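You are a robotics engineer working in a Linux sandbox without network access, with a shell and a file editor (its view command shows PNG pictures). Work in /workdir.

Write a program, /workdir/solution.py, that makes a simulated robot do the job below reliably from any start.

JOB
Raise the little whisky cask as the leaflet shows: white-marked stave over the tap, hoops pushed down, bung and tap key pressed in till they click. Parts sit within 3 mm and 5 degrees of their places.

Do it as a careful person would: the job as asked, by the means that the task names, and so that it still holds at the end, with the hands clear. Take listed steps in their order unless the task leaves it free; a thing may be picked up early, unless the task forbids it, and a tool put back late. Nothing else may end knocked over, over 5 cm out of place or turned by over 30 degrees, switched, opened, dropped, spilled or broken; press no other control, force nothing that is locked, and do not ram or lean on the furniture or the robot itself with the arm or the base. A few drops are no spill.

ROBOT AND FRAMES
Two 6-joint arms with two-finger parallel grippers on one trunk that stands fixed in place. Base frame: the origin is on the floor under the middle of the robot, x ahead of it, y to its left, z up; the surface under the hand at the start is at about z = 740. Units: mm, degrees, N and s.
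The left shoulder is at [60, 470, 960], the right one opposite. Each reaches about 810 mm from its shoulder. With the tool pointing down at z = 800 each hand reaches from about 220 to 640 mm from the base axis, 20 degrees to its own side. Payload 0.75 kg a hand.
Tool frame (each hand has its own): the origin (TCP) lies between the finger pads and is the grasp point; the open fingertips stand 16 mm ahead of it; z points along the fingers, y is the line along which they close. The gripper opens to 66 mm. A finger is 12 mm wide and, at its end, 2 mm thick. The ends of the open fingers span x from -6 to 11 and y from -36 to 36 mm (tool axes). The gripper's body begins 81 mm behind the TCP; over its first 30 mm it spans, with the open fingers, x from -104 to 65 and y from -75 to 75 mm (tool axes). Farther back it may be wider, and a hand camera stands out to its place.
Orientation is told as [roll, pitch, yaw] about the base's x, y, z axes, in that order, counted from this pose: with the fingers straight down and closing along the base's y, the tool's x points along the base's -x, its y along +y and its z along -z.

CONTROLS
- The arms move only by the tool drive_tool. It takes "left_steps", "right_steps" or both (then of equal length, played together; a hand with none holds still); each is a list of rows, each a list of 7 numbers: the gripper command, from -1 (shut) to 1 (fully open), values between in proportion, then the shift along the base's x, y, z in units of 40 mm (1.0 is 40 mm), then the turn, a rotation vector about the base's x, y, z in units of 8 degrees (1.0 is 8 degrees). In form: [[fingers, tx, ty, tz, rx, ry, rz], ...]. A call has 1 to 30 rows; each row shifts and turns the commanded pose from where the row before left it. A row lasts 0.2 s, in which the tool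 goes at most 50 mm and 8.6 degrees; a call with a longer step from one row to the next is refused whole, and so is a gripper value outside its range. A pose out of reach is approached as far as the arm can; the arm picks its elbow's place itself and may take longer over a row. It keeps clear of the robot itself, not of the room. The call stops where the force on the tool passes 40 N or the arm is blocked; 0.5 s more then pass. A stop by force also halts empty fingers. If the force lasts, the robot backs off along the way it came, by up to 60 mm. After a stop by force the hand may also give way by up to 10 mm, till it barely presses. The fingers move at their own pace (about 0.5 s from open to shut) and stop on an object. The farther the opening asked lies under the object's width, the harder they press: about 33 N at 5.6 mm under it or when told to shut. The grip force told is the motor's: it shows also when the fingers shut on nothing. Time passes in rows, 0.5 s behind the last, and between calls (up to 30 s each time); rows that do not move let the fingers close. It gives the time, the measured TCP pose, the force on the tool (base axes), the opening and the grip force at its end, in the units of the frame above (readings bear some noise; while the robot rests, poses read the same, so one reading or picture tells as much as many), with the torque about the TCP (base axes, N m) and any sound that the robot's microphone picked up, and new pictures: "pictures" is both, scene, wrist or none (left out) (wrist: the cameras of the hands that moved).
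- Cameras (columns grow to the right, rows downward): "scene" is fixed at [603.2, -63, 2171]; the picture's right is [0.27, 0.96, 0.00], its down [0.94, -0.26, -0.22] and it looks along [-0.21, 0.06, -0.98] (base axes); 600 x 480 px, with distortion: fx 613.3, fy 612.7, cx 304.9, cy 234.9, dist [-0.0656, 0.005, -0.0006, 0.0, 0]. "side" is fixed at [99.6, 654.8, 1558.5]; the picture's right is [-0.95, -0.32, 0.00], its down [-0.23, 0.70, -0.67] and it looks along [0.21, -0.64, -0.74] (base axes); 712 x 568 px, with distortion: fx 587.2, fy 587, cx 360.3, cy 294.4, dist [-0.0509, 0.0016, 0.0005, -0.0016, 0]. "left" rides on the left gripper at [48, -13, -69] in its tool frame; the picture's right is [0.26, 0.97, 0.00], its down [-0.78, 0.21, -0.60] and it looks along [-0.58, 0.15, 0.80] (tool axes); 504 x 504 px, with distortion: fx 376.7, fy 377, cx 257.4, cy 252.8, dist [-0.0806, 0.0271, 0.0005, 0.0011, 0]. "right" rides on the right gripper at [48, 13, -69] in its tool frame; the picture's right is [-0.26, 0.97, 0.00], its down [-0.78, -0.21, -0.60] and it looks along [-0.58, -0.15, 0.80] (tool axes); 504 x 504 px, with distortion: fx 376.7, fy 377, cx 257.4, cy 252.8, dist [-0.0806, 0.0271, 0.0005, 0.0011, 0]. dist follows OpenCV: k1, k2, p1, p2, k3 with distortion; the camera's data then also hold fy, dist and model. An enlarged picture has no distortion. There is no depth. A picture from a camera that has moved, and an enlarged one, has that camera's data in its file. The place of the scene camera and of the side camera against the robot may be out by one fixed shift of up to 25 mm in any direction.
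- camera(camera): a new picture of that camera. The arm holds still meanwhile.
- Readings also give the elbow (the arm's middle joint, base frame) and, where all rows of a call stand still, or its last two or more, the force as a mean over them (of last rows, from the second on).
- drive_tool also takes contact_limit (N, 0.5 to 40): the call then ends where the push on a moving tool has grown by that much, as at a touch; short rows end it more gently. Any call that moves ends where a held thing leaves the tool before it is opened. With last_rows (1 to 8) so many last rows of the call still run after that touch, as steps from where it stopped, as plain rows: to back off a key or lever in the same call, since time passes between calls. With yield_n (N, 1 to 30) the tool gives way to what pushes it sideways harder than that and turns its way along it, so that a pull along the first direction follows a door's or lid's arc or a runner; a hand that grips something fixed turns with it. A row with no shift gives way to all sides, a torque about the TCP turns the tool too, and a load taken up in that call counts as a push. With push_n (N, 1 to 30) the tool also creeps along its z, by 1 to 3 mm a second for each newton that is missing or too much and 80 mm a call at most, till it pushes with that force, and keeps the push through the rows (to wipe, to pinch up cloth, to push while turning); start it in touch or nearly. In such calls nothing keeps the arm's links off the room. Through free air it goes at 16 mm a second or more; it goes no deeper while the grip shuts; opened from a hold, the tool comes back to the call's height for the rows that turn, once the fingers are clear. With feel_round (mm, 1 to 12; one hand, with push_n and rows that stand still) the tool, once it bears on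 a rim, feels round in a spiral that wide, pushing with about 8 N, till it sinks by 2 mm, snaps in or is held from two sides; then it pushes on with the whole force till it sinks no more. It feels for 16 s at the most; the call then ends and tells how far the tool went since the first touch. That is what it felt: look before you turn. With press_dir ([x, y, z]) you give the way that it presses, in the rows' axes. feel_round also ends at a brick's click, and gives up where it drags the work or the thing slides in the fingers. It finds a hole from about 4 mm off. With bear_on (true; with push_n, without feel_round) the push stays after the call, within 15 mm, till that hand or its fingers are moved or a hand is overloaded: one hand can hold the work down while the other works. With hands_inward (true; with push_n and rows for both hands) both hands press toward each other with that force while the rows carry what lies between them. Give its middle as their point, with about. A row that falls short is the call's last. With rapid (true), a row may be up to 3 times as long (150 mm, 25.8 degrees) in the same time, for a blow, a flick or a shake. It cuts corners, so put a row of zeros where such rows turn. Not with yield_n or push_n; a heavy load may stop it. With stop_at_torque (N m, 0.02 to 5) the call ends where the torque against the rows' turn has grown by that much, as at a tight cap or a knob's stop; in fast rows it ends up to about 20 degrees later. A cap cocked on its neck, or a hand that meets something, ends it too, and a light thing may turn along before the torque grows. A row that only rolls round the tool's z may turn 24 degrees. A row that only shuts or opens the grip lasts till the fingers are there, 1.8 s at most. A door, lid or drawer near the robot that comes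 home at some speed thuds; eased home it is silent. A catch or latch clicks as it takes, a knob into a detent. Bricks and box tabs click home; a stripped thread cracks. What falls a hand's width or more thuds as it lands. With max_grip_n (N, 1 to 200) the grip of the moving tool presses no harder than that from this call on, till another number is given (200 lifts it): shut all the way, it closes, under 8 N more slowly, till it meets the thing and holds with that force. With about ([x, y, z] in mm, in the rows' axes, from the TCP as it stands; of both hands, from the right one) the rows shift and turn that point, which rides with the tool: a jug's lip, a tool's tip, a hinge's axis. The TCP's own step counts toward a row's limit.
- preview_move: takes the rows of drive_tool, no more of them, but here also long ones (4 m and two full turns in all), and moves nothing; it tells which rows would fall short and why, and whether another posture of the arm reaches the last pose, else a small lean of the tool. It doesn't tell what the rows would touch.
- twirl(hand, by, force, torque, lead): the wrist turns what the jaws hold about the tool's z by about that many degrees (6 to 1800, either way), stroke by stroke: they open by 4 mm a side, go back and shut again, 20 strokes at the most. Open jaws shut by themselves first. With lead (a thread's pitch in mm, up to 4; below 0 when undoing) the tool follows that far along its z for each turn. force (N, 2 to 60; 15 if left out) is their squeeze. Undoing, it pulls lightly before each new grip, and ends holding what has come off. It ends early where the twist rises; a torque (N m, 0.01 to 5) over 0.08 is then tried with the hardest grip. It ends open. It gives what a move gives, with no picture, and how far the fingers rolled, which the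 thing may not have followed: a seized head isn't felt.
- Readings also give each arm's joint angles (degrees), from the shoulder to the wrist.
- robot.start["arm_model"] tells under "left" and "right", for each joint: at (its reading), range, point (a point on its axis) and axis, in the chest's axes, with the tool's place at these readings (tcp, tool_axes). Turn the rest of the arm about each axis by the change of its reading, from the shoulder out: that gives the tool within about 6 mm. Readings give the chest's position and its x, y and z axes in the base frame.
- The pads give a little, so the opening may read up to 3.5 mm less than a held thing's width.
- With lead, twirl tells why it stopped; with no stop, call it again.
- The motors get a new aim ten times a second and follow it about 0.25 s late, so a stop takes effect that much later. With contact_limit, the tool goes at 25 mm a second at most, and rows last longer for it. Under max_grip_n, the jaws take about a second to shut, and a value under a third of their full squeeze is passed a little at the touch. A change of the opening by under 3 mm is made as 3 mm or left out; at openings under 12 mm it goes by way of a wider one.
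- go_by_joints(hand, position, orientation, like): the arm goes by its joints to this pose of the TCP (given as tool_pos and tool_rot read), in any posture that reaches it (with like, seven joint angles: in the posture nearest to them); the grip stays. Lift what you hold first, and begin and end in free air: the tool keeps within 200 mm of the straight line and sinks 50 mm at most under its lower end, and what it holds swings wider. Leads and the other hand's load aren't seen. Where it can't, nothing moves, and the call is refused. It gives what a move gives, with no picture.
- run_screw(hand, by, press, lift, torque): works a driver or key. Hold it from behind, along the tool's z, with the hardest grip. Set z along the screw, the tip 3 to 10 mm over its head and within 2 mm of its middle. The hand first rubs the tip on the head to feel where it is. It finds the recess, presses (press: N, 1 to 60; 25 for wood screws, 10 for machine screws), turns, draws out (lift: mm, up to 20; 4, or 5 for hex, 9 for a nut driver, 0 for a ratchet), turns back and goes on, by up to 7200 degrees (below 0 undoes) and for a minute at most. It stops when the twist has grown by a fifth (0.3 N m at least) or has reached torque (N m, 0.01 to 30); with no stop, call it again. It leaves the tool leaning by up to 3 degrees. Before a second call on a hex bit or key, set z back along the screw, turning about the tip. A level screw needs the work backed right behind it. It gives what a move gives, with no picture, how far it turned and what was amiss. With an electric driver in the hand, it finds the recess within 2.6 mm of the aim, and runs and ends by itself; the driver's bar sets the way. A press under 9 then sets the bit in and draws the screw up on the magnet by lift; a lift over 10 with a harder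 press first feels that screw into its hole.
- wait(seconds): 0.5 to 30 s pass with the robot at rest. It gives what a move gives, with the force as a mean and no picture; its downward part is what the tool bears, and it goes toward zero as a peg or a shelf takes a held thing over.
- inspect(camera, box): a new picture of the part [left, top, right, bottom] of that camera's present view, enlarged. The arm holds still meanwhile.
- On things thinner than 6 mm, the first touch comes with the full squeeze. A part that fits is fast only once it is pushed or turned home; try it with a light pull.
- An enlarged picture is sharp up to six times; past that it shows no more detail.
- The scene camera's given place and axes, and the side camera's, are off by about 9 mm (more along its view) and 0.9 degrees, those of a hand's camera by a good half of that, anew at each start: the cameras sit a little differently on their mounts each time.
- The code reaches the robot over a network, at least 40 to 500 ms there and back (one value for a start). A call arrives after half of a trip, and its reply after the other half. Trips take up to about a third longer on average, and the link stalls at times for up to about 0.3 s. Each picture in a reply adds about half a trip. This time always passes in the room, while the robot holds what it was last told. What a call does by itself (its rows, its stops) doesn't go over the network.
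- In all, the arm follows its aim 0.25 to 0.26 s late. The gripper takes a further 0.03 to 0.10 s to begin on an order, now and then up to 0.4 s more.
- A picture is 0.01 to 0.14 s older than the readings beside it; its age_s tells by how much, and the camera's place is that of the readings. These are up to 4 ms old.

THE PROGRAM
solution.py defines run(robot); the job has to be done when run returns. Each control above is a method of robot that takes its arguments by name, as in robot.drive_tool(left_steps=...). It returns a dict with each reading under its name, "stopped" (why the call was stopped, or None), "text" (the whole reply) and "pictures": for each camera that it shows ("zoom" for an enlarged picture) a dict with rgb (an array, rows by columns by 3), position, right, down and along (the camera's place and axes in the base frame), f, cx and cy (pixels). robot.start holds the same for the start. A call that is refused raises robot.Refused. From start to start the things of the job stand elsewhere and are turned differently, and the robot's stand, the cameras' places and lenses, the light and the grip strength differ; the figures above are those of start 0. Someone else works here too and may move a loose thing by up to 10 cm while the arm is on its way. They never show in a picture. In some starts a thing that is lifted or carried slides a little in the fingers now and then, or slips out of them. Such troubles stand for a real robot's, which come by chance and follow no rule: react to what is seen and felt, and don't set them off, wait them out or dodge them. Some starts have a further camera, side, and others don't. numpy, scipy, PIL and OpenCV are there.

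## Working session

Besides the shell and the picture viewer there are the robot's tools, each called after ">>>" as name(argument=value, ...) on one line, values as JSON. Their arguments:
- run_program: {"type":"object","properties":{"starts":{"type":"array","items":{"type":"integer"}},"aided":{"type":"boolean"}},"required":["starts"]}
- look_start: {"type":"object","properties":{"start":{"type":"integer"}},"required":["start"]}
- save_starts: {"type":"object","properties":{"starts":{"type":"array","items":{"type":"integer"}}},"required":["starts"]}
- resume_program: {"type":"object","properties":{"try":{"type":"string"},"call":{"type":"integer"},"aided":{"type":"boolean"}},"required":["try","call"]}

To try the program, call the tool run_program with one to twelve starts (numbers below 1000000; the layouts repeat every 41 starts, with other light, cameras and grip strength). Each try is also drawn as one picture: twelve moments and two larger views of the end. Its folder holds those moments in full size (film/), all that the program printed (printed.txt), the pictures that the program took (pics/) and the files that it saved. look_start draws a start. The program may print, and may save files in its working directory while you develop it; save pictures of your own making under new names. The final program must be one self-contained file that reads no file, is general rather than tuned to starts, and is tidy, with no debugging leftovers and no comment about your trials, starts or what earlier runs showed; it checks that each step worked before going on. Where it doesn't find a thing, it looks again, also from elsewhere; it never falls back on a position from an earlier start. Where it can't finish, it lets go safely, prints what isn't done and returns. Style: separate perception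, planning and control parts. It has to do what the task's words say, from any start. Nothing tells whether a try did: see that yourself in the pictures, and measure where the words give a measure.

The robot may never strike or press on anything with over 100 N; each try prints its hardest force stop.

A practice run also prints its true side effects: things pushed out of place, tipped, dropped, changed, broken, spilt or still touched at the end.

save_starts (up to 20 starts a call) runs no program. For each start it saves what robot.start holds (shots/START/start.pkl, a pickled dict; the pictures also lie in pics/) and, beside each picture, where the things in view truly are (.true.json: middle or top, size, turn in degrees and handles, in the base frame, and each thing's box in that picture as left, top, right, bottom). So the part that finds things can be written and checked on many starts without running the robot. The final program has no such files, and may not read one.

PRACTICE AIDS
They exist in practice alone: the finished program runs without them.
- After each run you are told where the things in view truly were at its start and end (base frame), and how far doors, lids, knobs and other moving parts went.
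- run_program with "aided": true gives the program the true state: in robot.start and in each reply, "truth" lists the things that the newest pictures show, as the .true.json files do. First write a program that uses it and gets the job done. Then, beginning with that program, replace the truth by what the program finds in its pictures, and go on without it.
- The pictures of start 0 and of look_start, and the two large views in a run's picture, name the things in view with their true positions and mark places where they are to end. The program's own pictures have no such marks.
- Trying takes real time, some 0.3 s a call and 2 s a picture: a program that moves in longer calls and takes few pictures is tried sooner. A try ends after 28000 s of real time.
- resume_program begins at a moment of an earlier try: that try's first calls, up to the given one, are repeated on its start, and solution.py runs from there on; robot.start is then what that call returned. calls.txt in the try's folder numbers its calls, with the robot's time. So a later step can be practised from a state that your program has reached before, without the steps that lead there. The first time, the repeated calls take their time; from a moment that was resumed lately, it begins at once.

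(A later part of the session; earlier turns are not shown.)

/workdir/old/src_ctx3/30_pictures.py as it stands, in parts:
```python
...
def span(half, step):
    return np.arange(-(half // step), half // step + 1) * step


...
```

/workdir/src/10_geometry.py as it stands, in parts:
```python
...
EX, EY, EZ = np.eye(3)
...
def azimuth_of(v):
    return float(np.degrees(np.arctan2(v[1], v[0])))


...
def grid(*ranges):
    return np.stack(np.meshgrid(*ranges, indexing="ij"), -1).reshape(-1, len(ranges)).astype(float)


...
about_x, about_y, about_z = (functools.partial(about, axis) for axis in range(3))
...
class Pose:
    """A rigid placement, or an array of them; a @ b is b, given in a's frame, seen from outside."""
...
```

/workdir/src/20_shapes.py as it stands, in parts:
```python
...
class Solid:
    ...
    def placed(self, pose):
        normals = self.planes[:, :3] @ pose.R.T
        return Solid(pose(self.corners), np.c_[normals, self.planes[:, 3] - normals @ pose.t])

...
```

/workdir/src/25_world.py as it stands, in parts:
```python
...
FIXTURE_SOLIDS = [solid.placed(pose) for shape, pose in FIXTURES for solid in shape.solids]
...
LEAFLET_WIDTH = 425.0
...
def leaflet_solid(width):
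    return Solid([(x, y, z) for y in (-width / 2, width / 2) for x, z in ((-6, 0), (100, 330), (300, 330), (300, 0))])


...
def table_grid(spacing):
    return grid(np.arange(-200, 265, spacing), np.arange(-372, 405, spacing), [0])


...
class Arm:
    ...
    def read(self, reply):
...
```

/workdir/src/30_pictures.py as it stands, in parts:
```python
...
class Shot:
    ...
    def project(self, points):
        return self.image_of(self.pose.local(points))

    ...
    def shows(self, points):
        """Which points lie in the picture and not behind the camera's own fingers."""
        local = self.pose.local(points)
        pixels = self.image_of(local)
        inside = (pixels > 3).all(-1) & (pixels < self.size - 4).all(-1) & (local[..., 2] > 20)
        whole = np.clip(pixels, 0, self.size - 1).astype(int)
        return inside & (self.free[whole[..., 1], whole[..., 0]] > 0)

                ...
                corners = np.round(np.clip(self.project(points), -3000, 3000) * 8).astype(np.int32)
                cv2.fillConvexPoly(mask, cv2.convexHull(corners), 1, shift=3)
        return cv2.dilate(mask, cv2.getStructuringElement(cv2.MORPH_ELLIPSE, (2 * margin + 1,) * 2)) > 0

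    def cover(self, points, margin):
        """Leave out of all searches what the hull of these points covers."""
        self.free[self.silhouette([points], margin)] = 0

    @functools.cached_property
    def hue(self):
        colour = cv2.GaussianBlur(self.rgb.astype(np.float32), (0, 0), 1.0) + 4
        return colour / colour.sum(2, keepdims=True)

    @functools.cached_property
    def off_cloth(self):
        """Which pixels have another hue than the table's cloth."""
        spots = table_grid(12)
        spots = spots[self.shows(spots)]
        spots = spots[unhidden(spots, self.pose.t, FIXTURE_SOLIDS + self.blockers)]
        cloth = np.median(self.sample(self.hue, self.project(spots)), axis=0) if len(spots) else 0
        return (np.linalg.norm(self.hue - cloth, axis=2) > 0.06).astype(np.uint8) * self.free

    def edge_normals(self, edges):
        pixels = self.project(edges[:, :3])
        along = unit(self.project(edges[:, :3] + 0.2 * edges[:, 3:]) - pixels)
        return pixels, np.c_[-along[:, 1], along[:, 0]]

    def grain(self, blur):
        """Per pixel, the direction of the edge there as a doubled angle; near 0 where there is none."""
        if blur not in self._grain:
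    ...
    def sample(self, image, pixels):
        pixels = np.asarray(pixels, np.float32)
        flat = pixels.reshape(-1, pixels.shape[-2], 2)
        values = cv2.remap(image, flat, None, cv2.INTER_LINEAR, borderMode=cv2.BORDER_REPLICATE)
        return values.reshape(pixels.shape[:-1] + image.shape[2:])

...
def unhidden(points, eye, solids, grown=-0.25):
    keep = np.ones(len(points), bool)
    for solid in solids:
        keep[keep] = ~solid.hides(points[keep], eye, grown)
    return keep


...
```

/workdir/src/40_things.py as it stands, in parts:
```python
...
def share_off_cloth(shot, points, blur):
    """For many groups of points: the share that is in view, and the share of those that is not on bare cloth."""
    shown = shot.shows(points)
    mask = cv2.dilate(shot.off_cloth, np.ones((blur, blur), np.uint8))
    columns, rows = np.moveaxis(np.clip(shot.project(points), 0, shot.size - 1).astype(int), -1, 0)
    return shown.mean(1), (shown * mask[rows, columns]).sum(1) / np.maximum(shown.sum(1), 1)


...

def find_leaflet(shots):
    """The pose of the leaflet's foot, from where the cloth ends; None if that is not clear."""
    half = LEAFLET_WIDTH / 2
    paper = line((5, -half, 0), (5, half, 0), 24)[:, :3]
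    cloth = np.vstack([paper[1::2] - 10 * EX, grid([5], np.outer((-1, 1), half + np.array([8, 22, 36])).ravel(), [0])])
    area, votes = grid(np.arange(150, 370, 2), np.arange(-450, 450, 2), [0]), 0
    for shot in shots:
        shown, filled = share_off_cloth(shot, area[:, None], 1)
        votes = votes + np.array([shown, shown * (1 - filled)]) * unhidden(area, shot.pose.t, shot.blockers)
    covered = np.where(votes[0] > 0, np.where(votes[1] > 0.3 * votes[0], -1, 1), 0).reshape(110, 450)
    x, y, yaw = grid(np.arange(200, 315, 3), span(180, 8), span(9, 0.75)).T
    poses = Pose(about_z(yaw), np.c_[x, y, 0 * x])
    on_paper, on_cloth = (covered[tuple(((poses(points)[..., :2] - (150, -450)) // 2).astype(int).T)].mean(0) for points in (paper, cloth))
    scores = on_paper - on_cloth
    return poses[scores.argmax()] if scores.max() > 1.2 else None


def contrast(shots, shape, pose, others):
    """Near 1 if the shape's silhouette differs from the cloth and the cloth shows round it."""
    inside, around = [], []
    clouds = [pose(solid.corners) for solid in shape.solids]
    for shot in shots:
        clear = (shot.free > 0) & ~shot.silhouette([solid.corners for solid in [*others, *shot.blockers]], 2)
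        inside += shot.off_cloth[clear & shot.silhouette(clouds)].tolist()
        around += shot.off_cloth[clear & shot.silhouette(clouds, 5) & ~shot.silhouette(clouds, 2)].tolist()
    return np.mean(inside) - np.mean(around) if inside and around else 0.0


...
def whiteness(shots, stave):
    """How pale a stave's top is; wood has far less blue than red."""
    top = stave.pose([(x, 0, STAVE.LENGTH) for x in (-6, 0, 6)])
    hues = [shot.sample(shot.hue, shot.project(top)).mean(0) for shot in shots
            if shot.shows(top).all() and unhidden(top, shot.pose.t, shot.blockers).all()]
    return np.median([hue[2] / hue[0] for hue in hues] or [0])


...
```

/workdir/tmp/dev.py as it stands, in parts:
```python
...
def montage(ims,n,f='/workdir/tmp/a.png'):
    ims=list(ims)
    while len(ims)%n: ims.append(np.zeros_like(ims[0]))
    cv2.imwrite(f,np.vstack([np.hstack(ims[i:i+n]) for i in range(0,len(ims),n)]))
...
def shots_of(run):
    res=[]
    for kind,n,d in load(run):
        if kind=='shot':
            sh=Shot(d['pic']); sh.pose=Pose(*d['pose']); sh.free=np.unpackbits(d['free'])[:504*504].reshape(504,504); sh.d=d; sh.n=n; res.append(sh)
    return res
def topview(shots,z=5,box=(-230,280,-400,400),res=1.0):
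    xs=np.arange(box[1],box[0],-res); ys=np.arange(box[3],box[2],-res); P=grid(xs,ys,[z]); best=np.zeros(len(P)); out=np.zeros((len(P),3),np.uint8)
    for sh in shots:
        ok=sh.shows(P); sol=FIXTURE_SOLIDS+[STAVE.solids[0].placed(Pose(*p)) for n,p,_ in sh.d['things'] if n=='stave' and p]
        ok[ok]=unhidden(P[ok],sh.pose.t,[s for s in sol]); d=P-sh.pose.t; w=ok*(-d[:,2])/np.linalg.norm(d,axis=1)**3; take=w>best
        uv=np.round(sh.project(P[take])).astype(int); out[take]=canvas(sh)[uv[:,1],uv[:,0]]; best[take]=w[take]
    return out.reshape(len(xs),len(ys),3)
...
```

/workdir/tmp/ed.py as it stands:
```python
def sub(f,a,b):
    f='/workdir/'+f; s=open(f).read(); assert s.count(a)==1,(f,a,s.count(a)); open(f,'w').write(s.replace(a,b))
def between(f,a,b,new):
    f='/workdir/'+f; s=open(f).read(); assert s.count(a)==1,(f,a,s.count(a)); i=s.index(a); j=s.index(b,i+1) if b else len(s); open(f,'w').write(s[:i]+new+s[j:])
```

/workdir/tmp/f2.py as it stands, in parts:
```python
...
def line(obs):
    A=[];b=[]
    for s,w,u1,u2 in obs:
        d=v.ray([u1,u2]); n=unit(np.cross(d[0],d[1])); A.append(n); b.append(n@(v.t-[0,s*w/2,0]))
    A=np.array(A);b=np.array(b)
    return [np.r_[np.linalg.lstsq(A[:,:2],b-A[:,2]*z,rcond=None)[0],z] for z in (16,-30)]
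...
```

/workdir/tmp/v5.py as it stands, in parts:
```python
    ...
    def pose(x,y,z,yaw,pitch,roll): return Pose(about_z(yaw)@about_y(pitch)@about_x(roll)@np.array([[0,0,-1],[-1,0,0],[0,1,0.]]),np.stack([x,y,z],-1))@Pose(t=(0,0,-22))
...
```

```bash
cd /workdir; cat src/70_job.py src/dev_trace.py; cat tmp/ed.py tmp/mock.py
```

```text
# ======================================================================================
# The job
# ======================================================================================

class Cooper:
    def __init__(self, robot):
        self.world = World(robot.start)
        self.hands = {arm: Hand(robot, self.world, arm) for arm in self.world.arms}
        for arm, hand in self.hands.items():
            hand.partner = self.hands[self.world.other(arm)]
        self.lookout = Lookout(self.world, list(self.hands.values()))
        self.marked = None
        world = self.world
        self.to_do = [("finding the cask's stand", self.get_bearings), ("finding the parts", self.find_parts),
                      ("raising the staves", self.raise_staves), ("closing the ring", self.close_ring)]
        self.to_do += [("fitting the " + hoop.name, functools.partial(self.fit_hoop, hoop)) for hoop in world.hoops]
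        self.to_do += [("pressing in the " + thing.name, functools.partial(self.press_in, thing))
                       for thing in (world.lid, world.bung, world.key)]

    def get_bearings(self):
        for hand in self.hands.values():
            hand.find_the_bench()
        shots = [shot for hand in reversed(self.hands.values()) for shot in hand.calibrate()]
        self.marked = max(self.world.staves, key=lambda stave: whiteness(shots, stave))

    def find_parts(self):
        world = self.world
        self.lookout.search_table([world.lid, *world.hoops, world.bung, world.key], world.arms[0].tool.t)

    def set_down(self, hand, station):
        """Bring the held thing to a station, with a look at the grip before each try."""
        thing = hand.arm.held
        hand.reach(station.above[0] @ hand.arm.grip)
        for nudge in ((0, 0, 0), (0, 0, 0), (0, 2, 0), (2, 0, 0), (-2, 0, 0), (0, -2, 0)):
            hand.feel()
            if not self.lookout.check_grip(hand) and thing.shape in HOOPS:
                raise Mishap(f"the {thing.name} does not show in the fingers")
            if hand.lower(station, station.pose.R @ nudge):
                return
            hand.lift(station)
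        raise Mishap(f"the {thing.name} does not go down")

    def transfer(self, thing, move):
        """Take a thing and put it at the move's end; if that fails, put it back."""
        hand, thing.pose = self.hands[move.arm], move.start.pose
        try:
            hand.take(thing, move.grip)
            hand.lift(move.start)
            self.set_down(hand, move.end)
        except Mishap:
            with contextlib.suppress(Mishap):
                if move.arm.held:
                    hand.feel()
                    hand.reach(move.start.above[0] @ move.arm.grip)
                    hand.lower(move.start)
            raise
        finally:
            hand.let_go(move.grip.opening)

    def bring(self, thing):
        """Carry a thing to its home, move by move, and see where it is after each."""
        if thing.pose is None:
            self.lookout.search_table([thing], np.zeros(3))
        for _ in range(8):
            moves = route_home(self.world, thing, self.world.arms) if thing.pose else None
            if not moves:
                raise Mishap(f"the {thing.name} is out of sight or out of reach")
            move = moves[0]
            try:
                self.transfer(thing, move)
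            except Mishap as mishap:
                print("Trying again:", mishap)
                self.lookout.find(thing, move.start.pose, move.end.pose)
            else:
                if thing.shape is not STAVE or not self.look_after_stave(self.hands[move.arm], thing):
                    self.lookout.find(thing, move.end.pose, move.start.pose)
            if thing.has_arrived():
                return
        raise Mishap(f"the {thing.name} did not get to its place")

    def look_after_stave(self, hand, stave):
        """See how a stave and its neighbours stand once it is let go; False if it does not show."""
        shots = [hand.look()]
        for other in self.world.staves:
            if other is not stave and other.pose and length(other.pose.t - stave.pose.t) < 45:
                self.lookout.update(shots, other)
        return self.lookout.update(shots, stave)

    def stroke(self, spots, *arguments):
        """Touch the cask at the handiest of these (cost, point) spots; the index of the one taken."""
        solids = self.world.solids(self.world.hoops) + [LOOSE_LAYER]
        options = [(*pushing_pose(arm, point, unit(point * (1, 1, 0)), solids), cost, index, hand)
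                   for index, (cost, point) in enumerate(spots) for arm, hand in self.hands.items()]
        _, tool, _, index, hand = min(options, key=lambda option: option[0] + option[2])
        if tool is None:
            raise Mishap("no hand gets to that side of the cask")
        hand.stroke(tool, unit(spots[index][1] * (1, 1, 0)), *arguments)
        return index

    def lean_in(self, staves):
        """Push those of the staves onto the liner that stand off it; whether there were any."""
        chest = (0, -STAVE.THICKNESS / 2, 96)
        loose = [stave for stave in staves if stave.home.local(stave.pose(chest))[1] < chest[1] - 2.5]
        for stave in loose:
            gap = stave.home(chest) - stave.pose(chest)
            inward = stave.home.R[:, 1]
            self.stroke([(0, stave.pose(chest))], [-5 * inward, inward * (gap @ inward + 4)])
            stave.pose = stave.home
        return bool(loose)

    def raise_staves(self):
        raised = []
        for stave, place in stave_order(self.world, self.marked):
            stave.home = stave_seat(place)
            self.bring(stave)
            raised.append(stave)
            with contextlib.suppress(Mishap):
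                self.lean_in(raised)

    def close_ring(self):
        staves = self.world.staves
        for _ in range(4):
            self.lookout.measure_ring(staves)
            astray = [stave for stave in staves if not stave.has_arrived()]
            for stave in astray:
                self.bring(stave)
            if not self.lean_in(staves) and not astray:
                return
        raise Mishap("not all staves lean on the liner")

    def fit_hoop(self, hoop):
        """Drop the hoop over the staves, then drive it down from its highest side, again and again."""
        self.bring(hoop)
        pushed = []
        for _ in range(4):
            ledge = hoop.pose(circle(hoop.shape.top_radius, hoop.shape.HEIGHT, 12)[:, :3])
            points = [unit(point * (1, 1, 0)) * cask_radius(point[2] + 5) + (point[2] + 5) * EZ for point in ledge]
            costs = [-0.5 * point[2] + sum(weight * unit(point[:2]) @ unit(done[:2]) for weight, done in zip((4, 1), pushed[::-1]))
                     for point in points]
            point = points[self.push_down(list(zip(costs, points)), hoop)]
            pushed.append(point)
            self.lookout.measure(hoop)

    def push_down(self, spots, hoop):
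        solids = self.world.solids([hoop]) + [LOOSE_LAYER]
        options = [(*pushing_pose(arm, point, unit(point * (1, 1, 0)), solids), cost, index, hand)
                   for index, (cost, point) in enumerate(spots) for arm, hand in self.hands.items()]
        _, tool, _, index, hand = min(options, key=lambda option: option[0] + option[2])
        if tool is None:
            raise Mishap("no hand gets to that side of the cask")
        point = spots[index][1]
        outward = unit(point * (1, 1, 0))
        hand.stroke(tool, outward, [-2 * outward, -2 * outward - 7 * EZ], -28 * EZ - 7 * outward, point[2] - hoop.home.t[2] - 12)
        return index

    def press_in(self, thing):
        self.bring(thing)

    def work(self):
        try:
            while self.to_do:
                self.to_do[0][1]()
                del self.to_do[0]
        except Mishap as mishap:
            print(f"Stopped, as {mishap}. Not done: {', '.join(name for name, _ in self.to_do)}.")
        for hand in self.hands.values():
            with contextlib.suppress(Mishap):
                hand.move(PARKED)


def run(robot):
    Cooper(robot).work()

# ---------------- dev only ----------------
import faulthandler, pickle, time, traceback, os, sys
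LIMIT = 1800
class Trace:
    def __init__(s, robot):
        s.robot, s.start, s.Refused, s.n, s.t = robot, robot.start, robot.Refused, 0, 0
        s.f = open('log.pkl', 'wb'); s.txt = open('log.txt', 'w'); s.t0 = time.time(); s.truth = robot.start.get('truth')
        s.dump('start', dict(robot.start))
    def dump(s, kind, d):
        pickle.dump((kind, s.n, d), s.f); s.f.flush()
    def note(s, *a):
        print(f'{s.n:4d} {s.t:6.1f}', *a, file=s.txt, flush=True)
    def __getattr__(s, name):
        def f(**k):
            if time.time() - s.t0 > LIMIT - 60: raise SystemExit('dev time limit')
            r = getattr(s.robot, name)(**k); s.n += 1; s.t = r.get('time_s', s.t)
            if r.get('pictures'): s.truth = r.get('truth')
            s.dump('call', dict(name=name, args=k, reply={a: b for a, b in r.items() if a != 'pictures'}))
            if r.get('stopped'): s.note('STOPPED', r['stopped'])
            extra = [l for l in r['text'].split('\n') if not l.startswith(('left_', 'right_', 'time_s', 'chest', 'left joints', 'right joints', 'truth')) and 'pics/' not in l and l.strip() not in ('', 'taken')]
            if extra: s.note('TEXT', ' | '.join(extra)[:300])
            return r
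        return f
TR = None
def note(*a):
    if TR: TR.note(*a)
def P_(p): return None if p is None else (p.R.copy(), p.t.copy())
def wrap_(cls, name, before=None, after=None):
    old = getattr(cls, name)
    def new(self, *a, **k):
        b = before(self, *a, **k) if before else None
        r = old(self, *a, **k)
        if after: after(self, r, *a, **k)
        return r
    setattr(cls, name, new)
def r1(v): return np.round(v, 1).tolist()
def _shot(self, shot, *a, **k):
    shot.n = TR.n; shot.told = shot.pose; shot.pic = self.servo.reply['pictures'][self.arm.hand]
def _sight(self, ok, shot, *a, **k):
    arm = self.arm
    note('look', arm.hand, ok, 'miss', r1(length(shot.told((0, 0, 200)) - shot.pose((0, 0, 200)))), 'doubt', r1(self.calibration.doubt(arm.q)[0]))
    TR.dump('shot', dict(hand=arm.hand, pic=shot.pic, pose=P_(shot.pose), told=P_(shot.told), tool=P_(arm.tool), q=arm.q, width=arm.width, free=np.packbits(shot.free), ok=ok,
        things=[(t.name, P_(t.pose), t.sure) for t in self.world.things], held=[a.held and self.world.things.index(a.held) for a in self.world.arms], truth=TR.truth))
wrap_(Hand, 'shoot', after=_shot); wrap_(Hand, 'sight', after=_sight)
def _line(self, r, tool, *a, **k): note('  line', self.arm.hand, 'err', r1(tool.step_to(self.arm.tool)), 'F', self.reply[self.arm.hand + '_ft_force'], 'w', self.arm.width)
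def _settle(self, r, tool, *a, **k): note('  settle', 'err', r1(tool.step_to(self.arm.tool)))
def _travel(self, r, P, *a, **k): note('  travel', self.arm.hand, len(P), 'err', r1(self.arm.tool_at(P[-1]).step_to(self.arm.tool)), 'q', np.round(self.arm.q).tolist())
wrap_(Servo, 'line', after=_line); wrap_(Servo, 'settle', after=_settle); wrap_(Servo, 'travel', after=_travel)
wrap_(Servo, 'shut', after=lambda s, r: note('  shut', s.arm.width))
wrap_(Hand, 'take', before=lambda s, t, g, i, *a, **k: note('TAKE', s.arm.hand, t.name, s.world.things.index(t), 'grip', i))
class Pk(pickle.Pickler):
    def persistent_id(s, o):
        if isinstance(o, Trace): return 'TR'
        if isinstance(o, type) and globals().get(o.__name__) is o and o.__module__ == Pose.__module__: return o.__name__
        if isinstance(o, Shape):
            for k, v in globals().items():
                if v is o: return k
                if isinstance(v, (list, tuple)) and k.isupper():
                    for i, x in enumerate(v):
                        if x is o: return f'{k}[{i}]'
class Upk(pickle.Unpickler):
    def persistent_load(s, k): return eval(k)
def checkpoint(job, label):
    with open(f'ck_{TR.n}.pkl', 'wb') as f: Pk(f).dump(job)
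    note('CHECKPOINT', label)
def truth_note(job):
    if not TR.truth: return
    off = np.r_[np.array([t['centre'] for t in TR.start['truth'] if 'marked' in t['name']][0][:2]) - (11, 135.9), 740] if any('marked' in t['name'] for t in TR.start.get('truth', ())) else None
    if off is None: return
    out = []
    for t in TR.truth:
        c = np.array(t['centre']) - off
        if 'stave' in t['name'] and length(c[:2]) < 90:
            k = round((azimuth_of(c) - 180) / 30) % 12; l = stave_seat(k).local(c) - (0, 0, 70)
            if np.abs(l).max() > 1.8: out.append((k, r1(l)))
    if out: note('TRUTH off', out)
wrap_(Cooper, 'raise_stave', after=lambda s, r, *a: (truth_note(s), checkpoint(s, 'stave')))
if os.path.exists('/workdir/src/dev_extra.py'): exec(open('/workdir/src/dev_extra.py').read())
_run = run
def run(robot):
    global TR
    faulthandler.dump_traceback_later(LIMIT, exit=True, file=open('hang.txt', 'w'))
    TR = Trace(robot)
    try: _run(TR)
    except BaseException: note(traceback.format_exc()); print(traceback.format_exc()[-500:])
    print('calls', TR.n, 'sim', TR.t, 'real', round(time.time() - TR.t0))
    faulthandler.cancel_dump_traceback_later()
def sub(f,a,b):
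    f='/workdir/'+f; s=open(f).read(); assert s.count(a)==1,(f,a,s.count(a)); open(f,'w').write(s.replace(a,b))
def between(f,a,b,new):
    f='/workdir/'+f; s=open(f).read(); assert s.count(a)==1,(f,a,s.count(a)); i=s.index(a); j=s.index(b,i+1) if b else len(s); open(f,'w').write(s[:i]+new+s[j:])
# kinematic mock: no pictures, perfect calibration
import os,sys; os.makedirs('/tmp/mock',exist_ok=True); os.chdir('/tmp/mock')
exec(open('/workdir/tmp/dev.py').read())
class Mock:
    class Refused(Exception): pass
    def __init__(s,n):
        s.start=start_of(n); s.r=dict(s.start,stopped=None,text=''); s.ch={h:Chain(h,s.start) for h in HANDS}
        s.cmd={h:pose_from_reading(s.start[h+'_tool_pos'],s.start[h+'_tool_rot']) for h in HANDS}; s.t=0; s.grip=9
    def out(s,h):
        p=s.cmd[h]; q=s.ch[h].solve(p); assert np.isfinite(q).all(),'unreachable command'
        sv=s.servos[h]; q=q+sv.sag(q); old=s.ch[h].joints_of(s.r[h+'_joint angles']); q=np.clip(old,q-sv.friction(q),q+sv.friction(q)); p=s.ch[h].tool(q)
        s.r=dict(s.r); s.r.update({h+'_tool_pos':p.t.tolist(),h+'_tool_rot':angles_of(p).tolist(),h+'_joint angles':np.insert(q*s.ch[h].signs,2,0).tolist(),'time_s':s.t}); return s.r
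    def go_by_joints(s,hand,position,orientation,like): s.cmd[hand]=pose_from_reading(position,orientation); s.t+=1; return s.out(hand)
    def drive_tool(s,**k):
        for h in HANDS:
            for row in k.get(h+'_steps',()):
                st=np.array(row[1:])*ROW_UNITS; assert length(st[:3])<50 and length(st[3:])<8.6 and abs(row[0])<=1
                s.cmd[h]=s.cmd[h].moved(st); s.t+=.2; s.out(h); s.r[h+'_gripper_width']=max(33*(row[0]+1),s.grip-1,0)
        s.t+=.8; return s.r
    def camera(s,camera): s.t+=.4; return s.r
def true_things(n):
    T={}
    for f in glob.glob(f'/workdir/shots/{n%41}/**/*.true.json',recursive=True):
        d=json.load(open(f))
        for t in (d if isinstance(d,list) else d.get('things',[])): T[t['name']]=np.array(t['centre'])[:2]-MARKED[n%41]+(11,135.9)
    return T
def mock_job(n):
    robot=Mock(n); job=Cooper(robot); robot.servos={a.hand:h.servo for a,h in job.hands.items()}; w=job.world
    for a in w.arms: a.stand=standing(*(MARKED[n%41]-(11,135.9)),TABLE).inverse()
    T=true_things(n); TRUE.clear(); rng=np.random.default_rng(n); sol=list(FIXTURE_SOLIDS)
    for th,nm,d in zip(w.hoops+[w.lid],('large hoop','medium hoop','small hoop','cask lid'),((-90,-175),(130,-190),(-105,305),(-110,145))):
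        TRUE[th.shape]=standing(*T.get(nm,d),0); sol+=[x.placed(TRUE[th.shape]) for x in th.shape.solids]+[drum(66,0,14).placed(TRUE[th.shape])]
    for th in (w.bung,w.key):
        for _ in range(999):
            p=standing(rng.uniform(-160,200),rng.uniform(-340,60),0,rng.uniform(0,360))@th.shape.rests[0][0]
            if min(x.gap(p(th.shape.skin)).min() for x in sol)>12: break
        TRUE[th.shape]=p; sol+=[x.placed(p) for x in th.shape.solids]
    return robot,job
TRUE={}; LOG=[]
find_bench=lambda *a: Pose()
def _sight(self,shot):
    if len(self.calibration.sightings)<14: self.calibration.see_bench(shot.pose,np.diag([10,10,10,500,500,500.]))
    return True
Hand.sight=_sight
at_rest=lambda shots,thing,others: Sighting(thing.home if thing.shape in HOOPS and not thing.on_table else thing.pose,1,100)
in_the_fingers=lambda shots,arm,others: (LOG.append('!1view') if len(shots)<2 else 0, Sighting(arm.held.pose,1,100))[1]
whiteness=lambda shots,stave: -length(stave.pose.t)
def scan_table(shot,shape,others): p=TRUE[shape](shape.skin); return [TRUE[shape]] if (shot.shows(p)&unhidden(p,shot.pose.t,others)).mean()>.7 and length(p[0]-shot.pose.t)<500 else []
on_the_table=lambda shots,shape,guess,others,doubt: Sighting(guess,float(guess is TRUE[shape]),100)
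_take=Hand.take
def take(self,thing,grip):
    self.servo.robot.grip=grip.width
    if thing.shape is not STAVE: LOG.append(f'{thing.name[:3]}:{self.arm.hand[0]}{angle_between((thing.pose@grip.pose).R[:,2],-EZ):.0f}')
    _take(self,thing,grip)
Hand.take=take
_stroke=Hand.stroke
def stroke(self,tool,outward,*a): self.servo.robot.grip=0; LOG.append(f'p{self.arm.hand[0]}{azimuth_of(outward):.0f}/{angle_between(tool.R[:,2],-EZ):.0f}'); _stroke(self,tool,outward,*a)
Hand.stroke=stroke
def _press(self,force,point,depth): self.line(self.arm.tool.shifted(-(depth-3)*EZ),30); self.clicked=True
Servo.press=_press
if __name__=='__main__':
    import faulthandler,traceback; faulthandler.dump_traceback_later(560,exit=True)
    skip='-s' in sys.argv
    for n in [int(a) for a in sys.argv[1:] if a!='-s']:
        t=time.time(); robot,job=mock_job(n); LOG.clear()
        try:
            for name,step in job.to_do:
                if skip and 'staves' in name:
                    for k,st in enumerate(job.world.staves): st.home=st.pose=stave_seat(k); st.sure=False
                else: step()
                LOG.append(f'[{robot.t:.0f}/{time.time()-t:.0f}]')
        except Mishap as e: print('MISHAP',e); traceback.print_exc(limit=-3)
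        print(n,'sim',round(robot.t),'cpu',round(time.time()-t),*LOG,flush=True)
```

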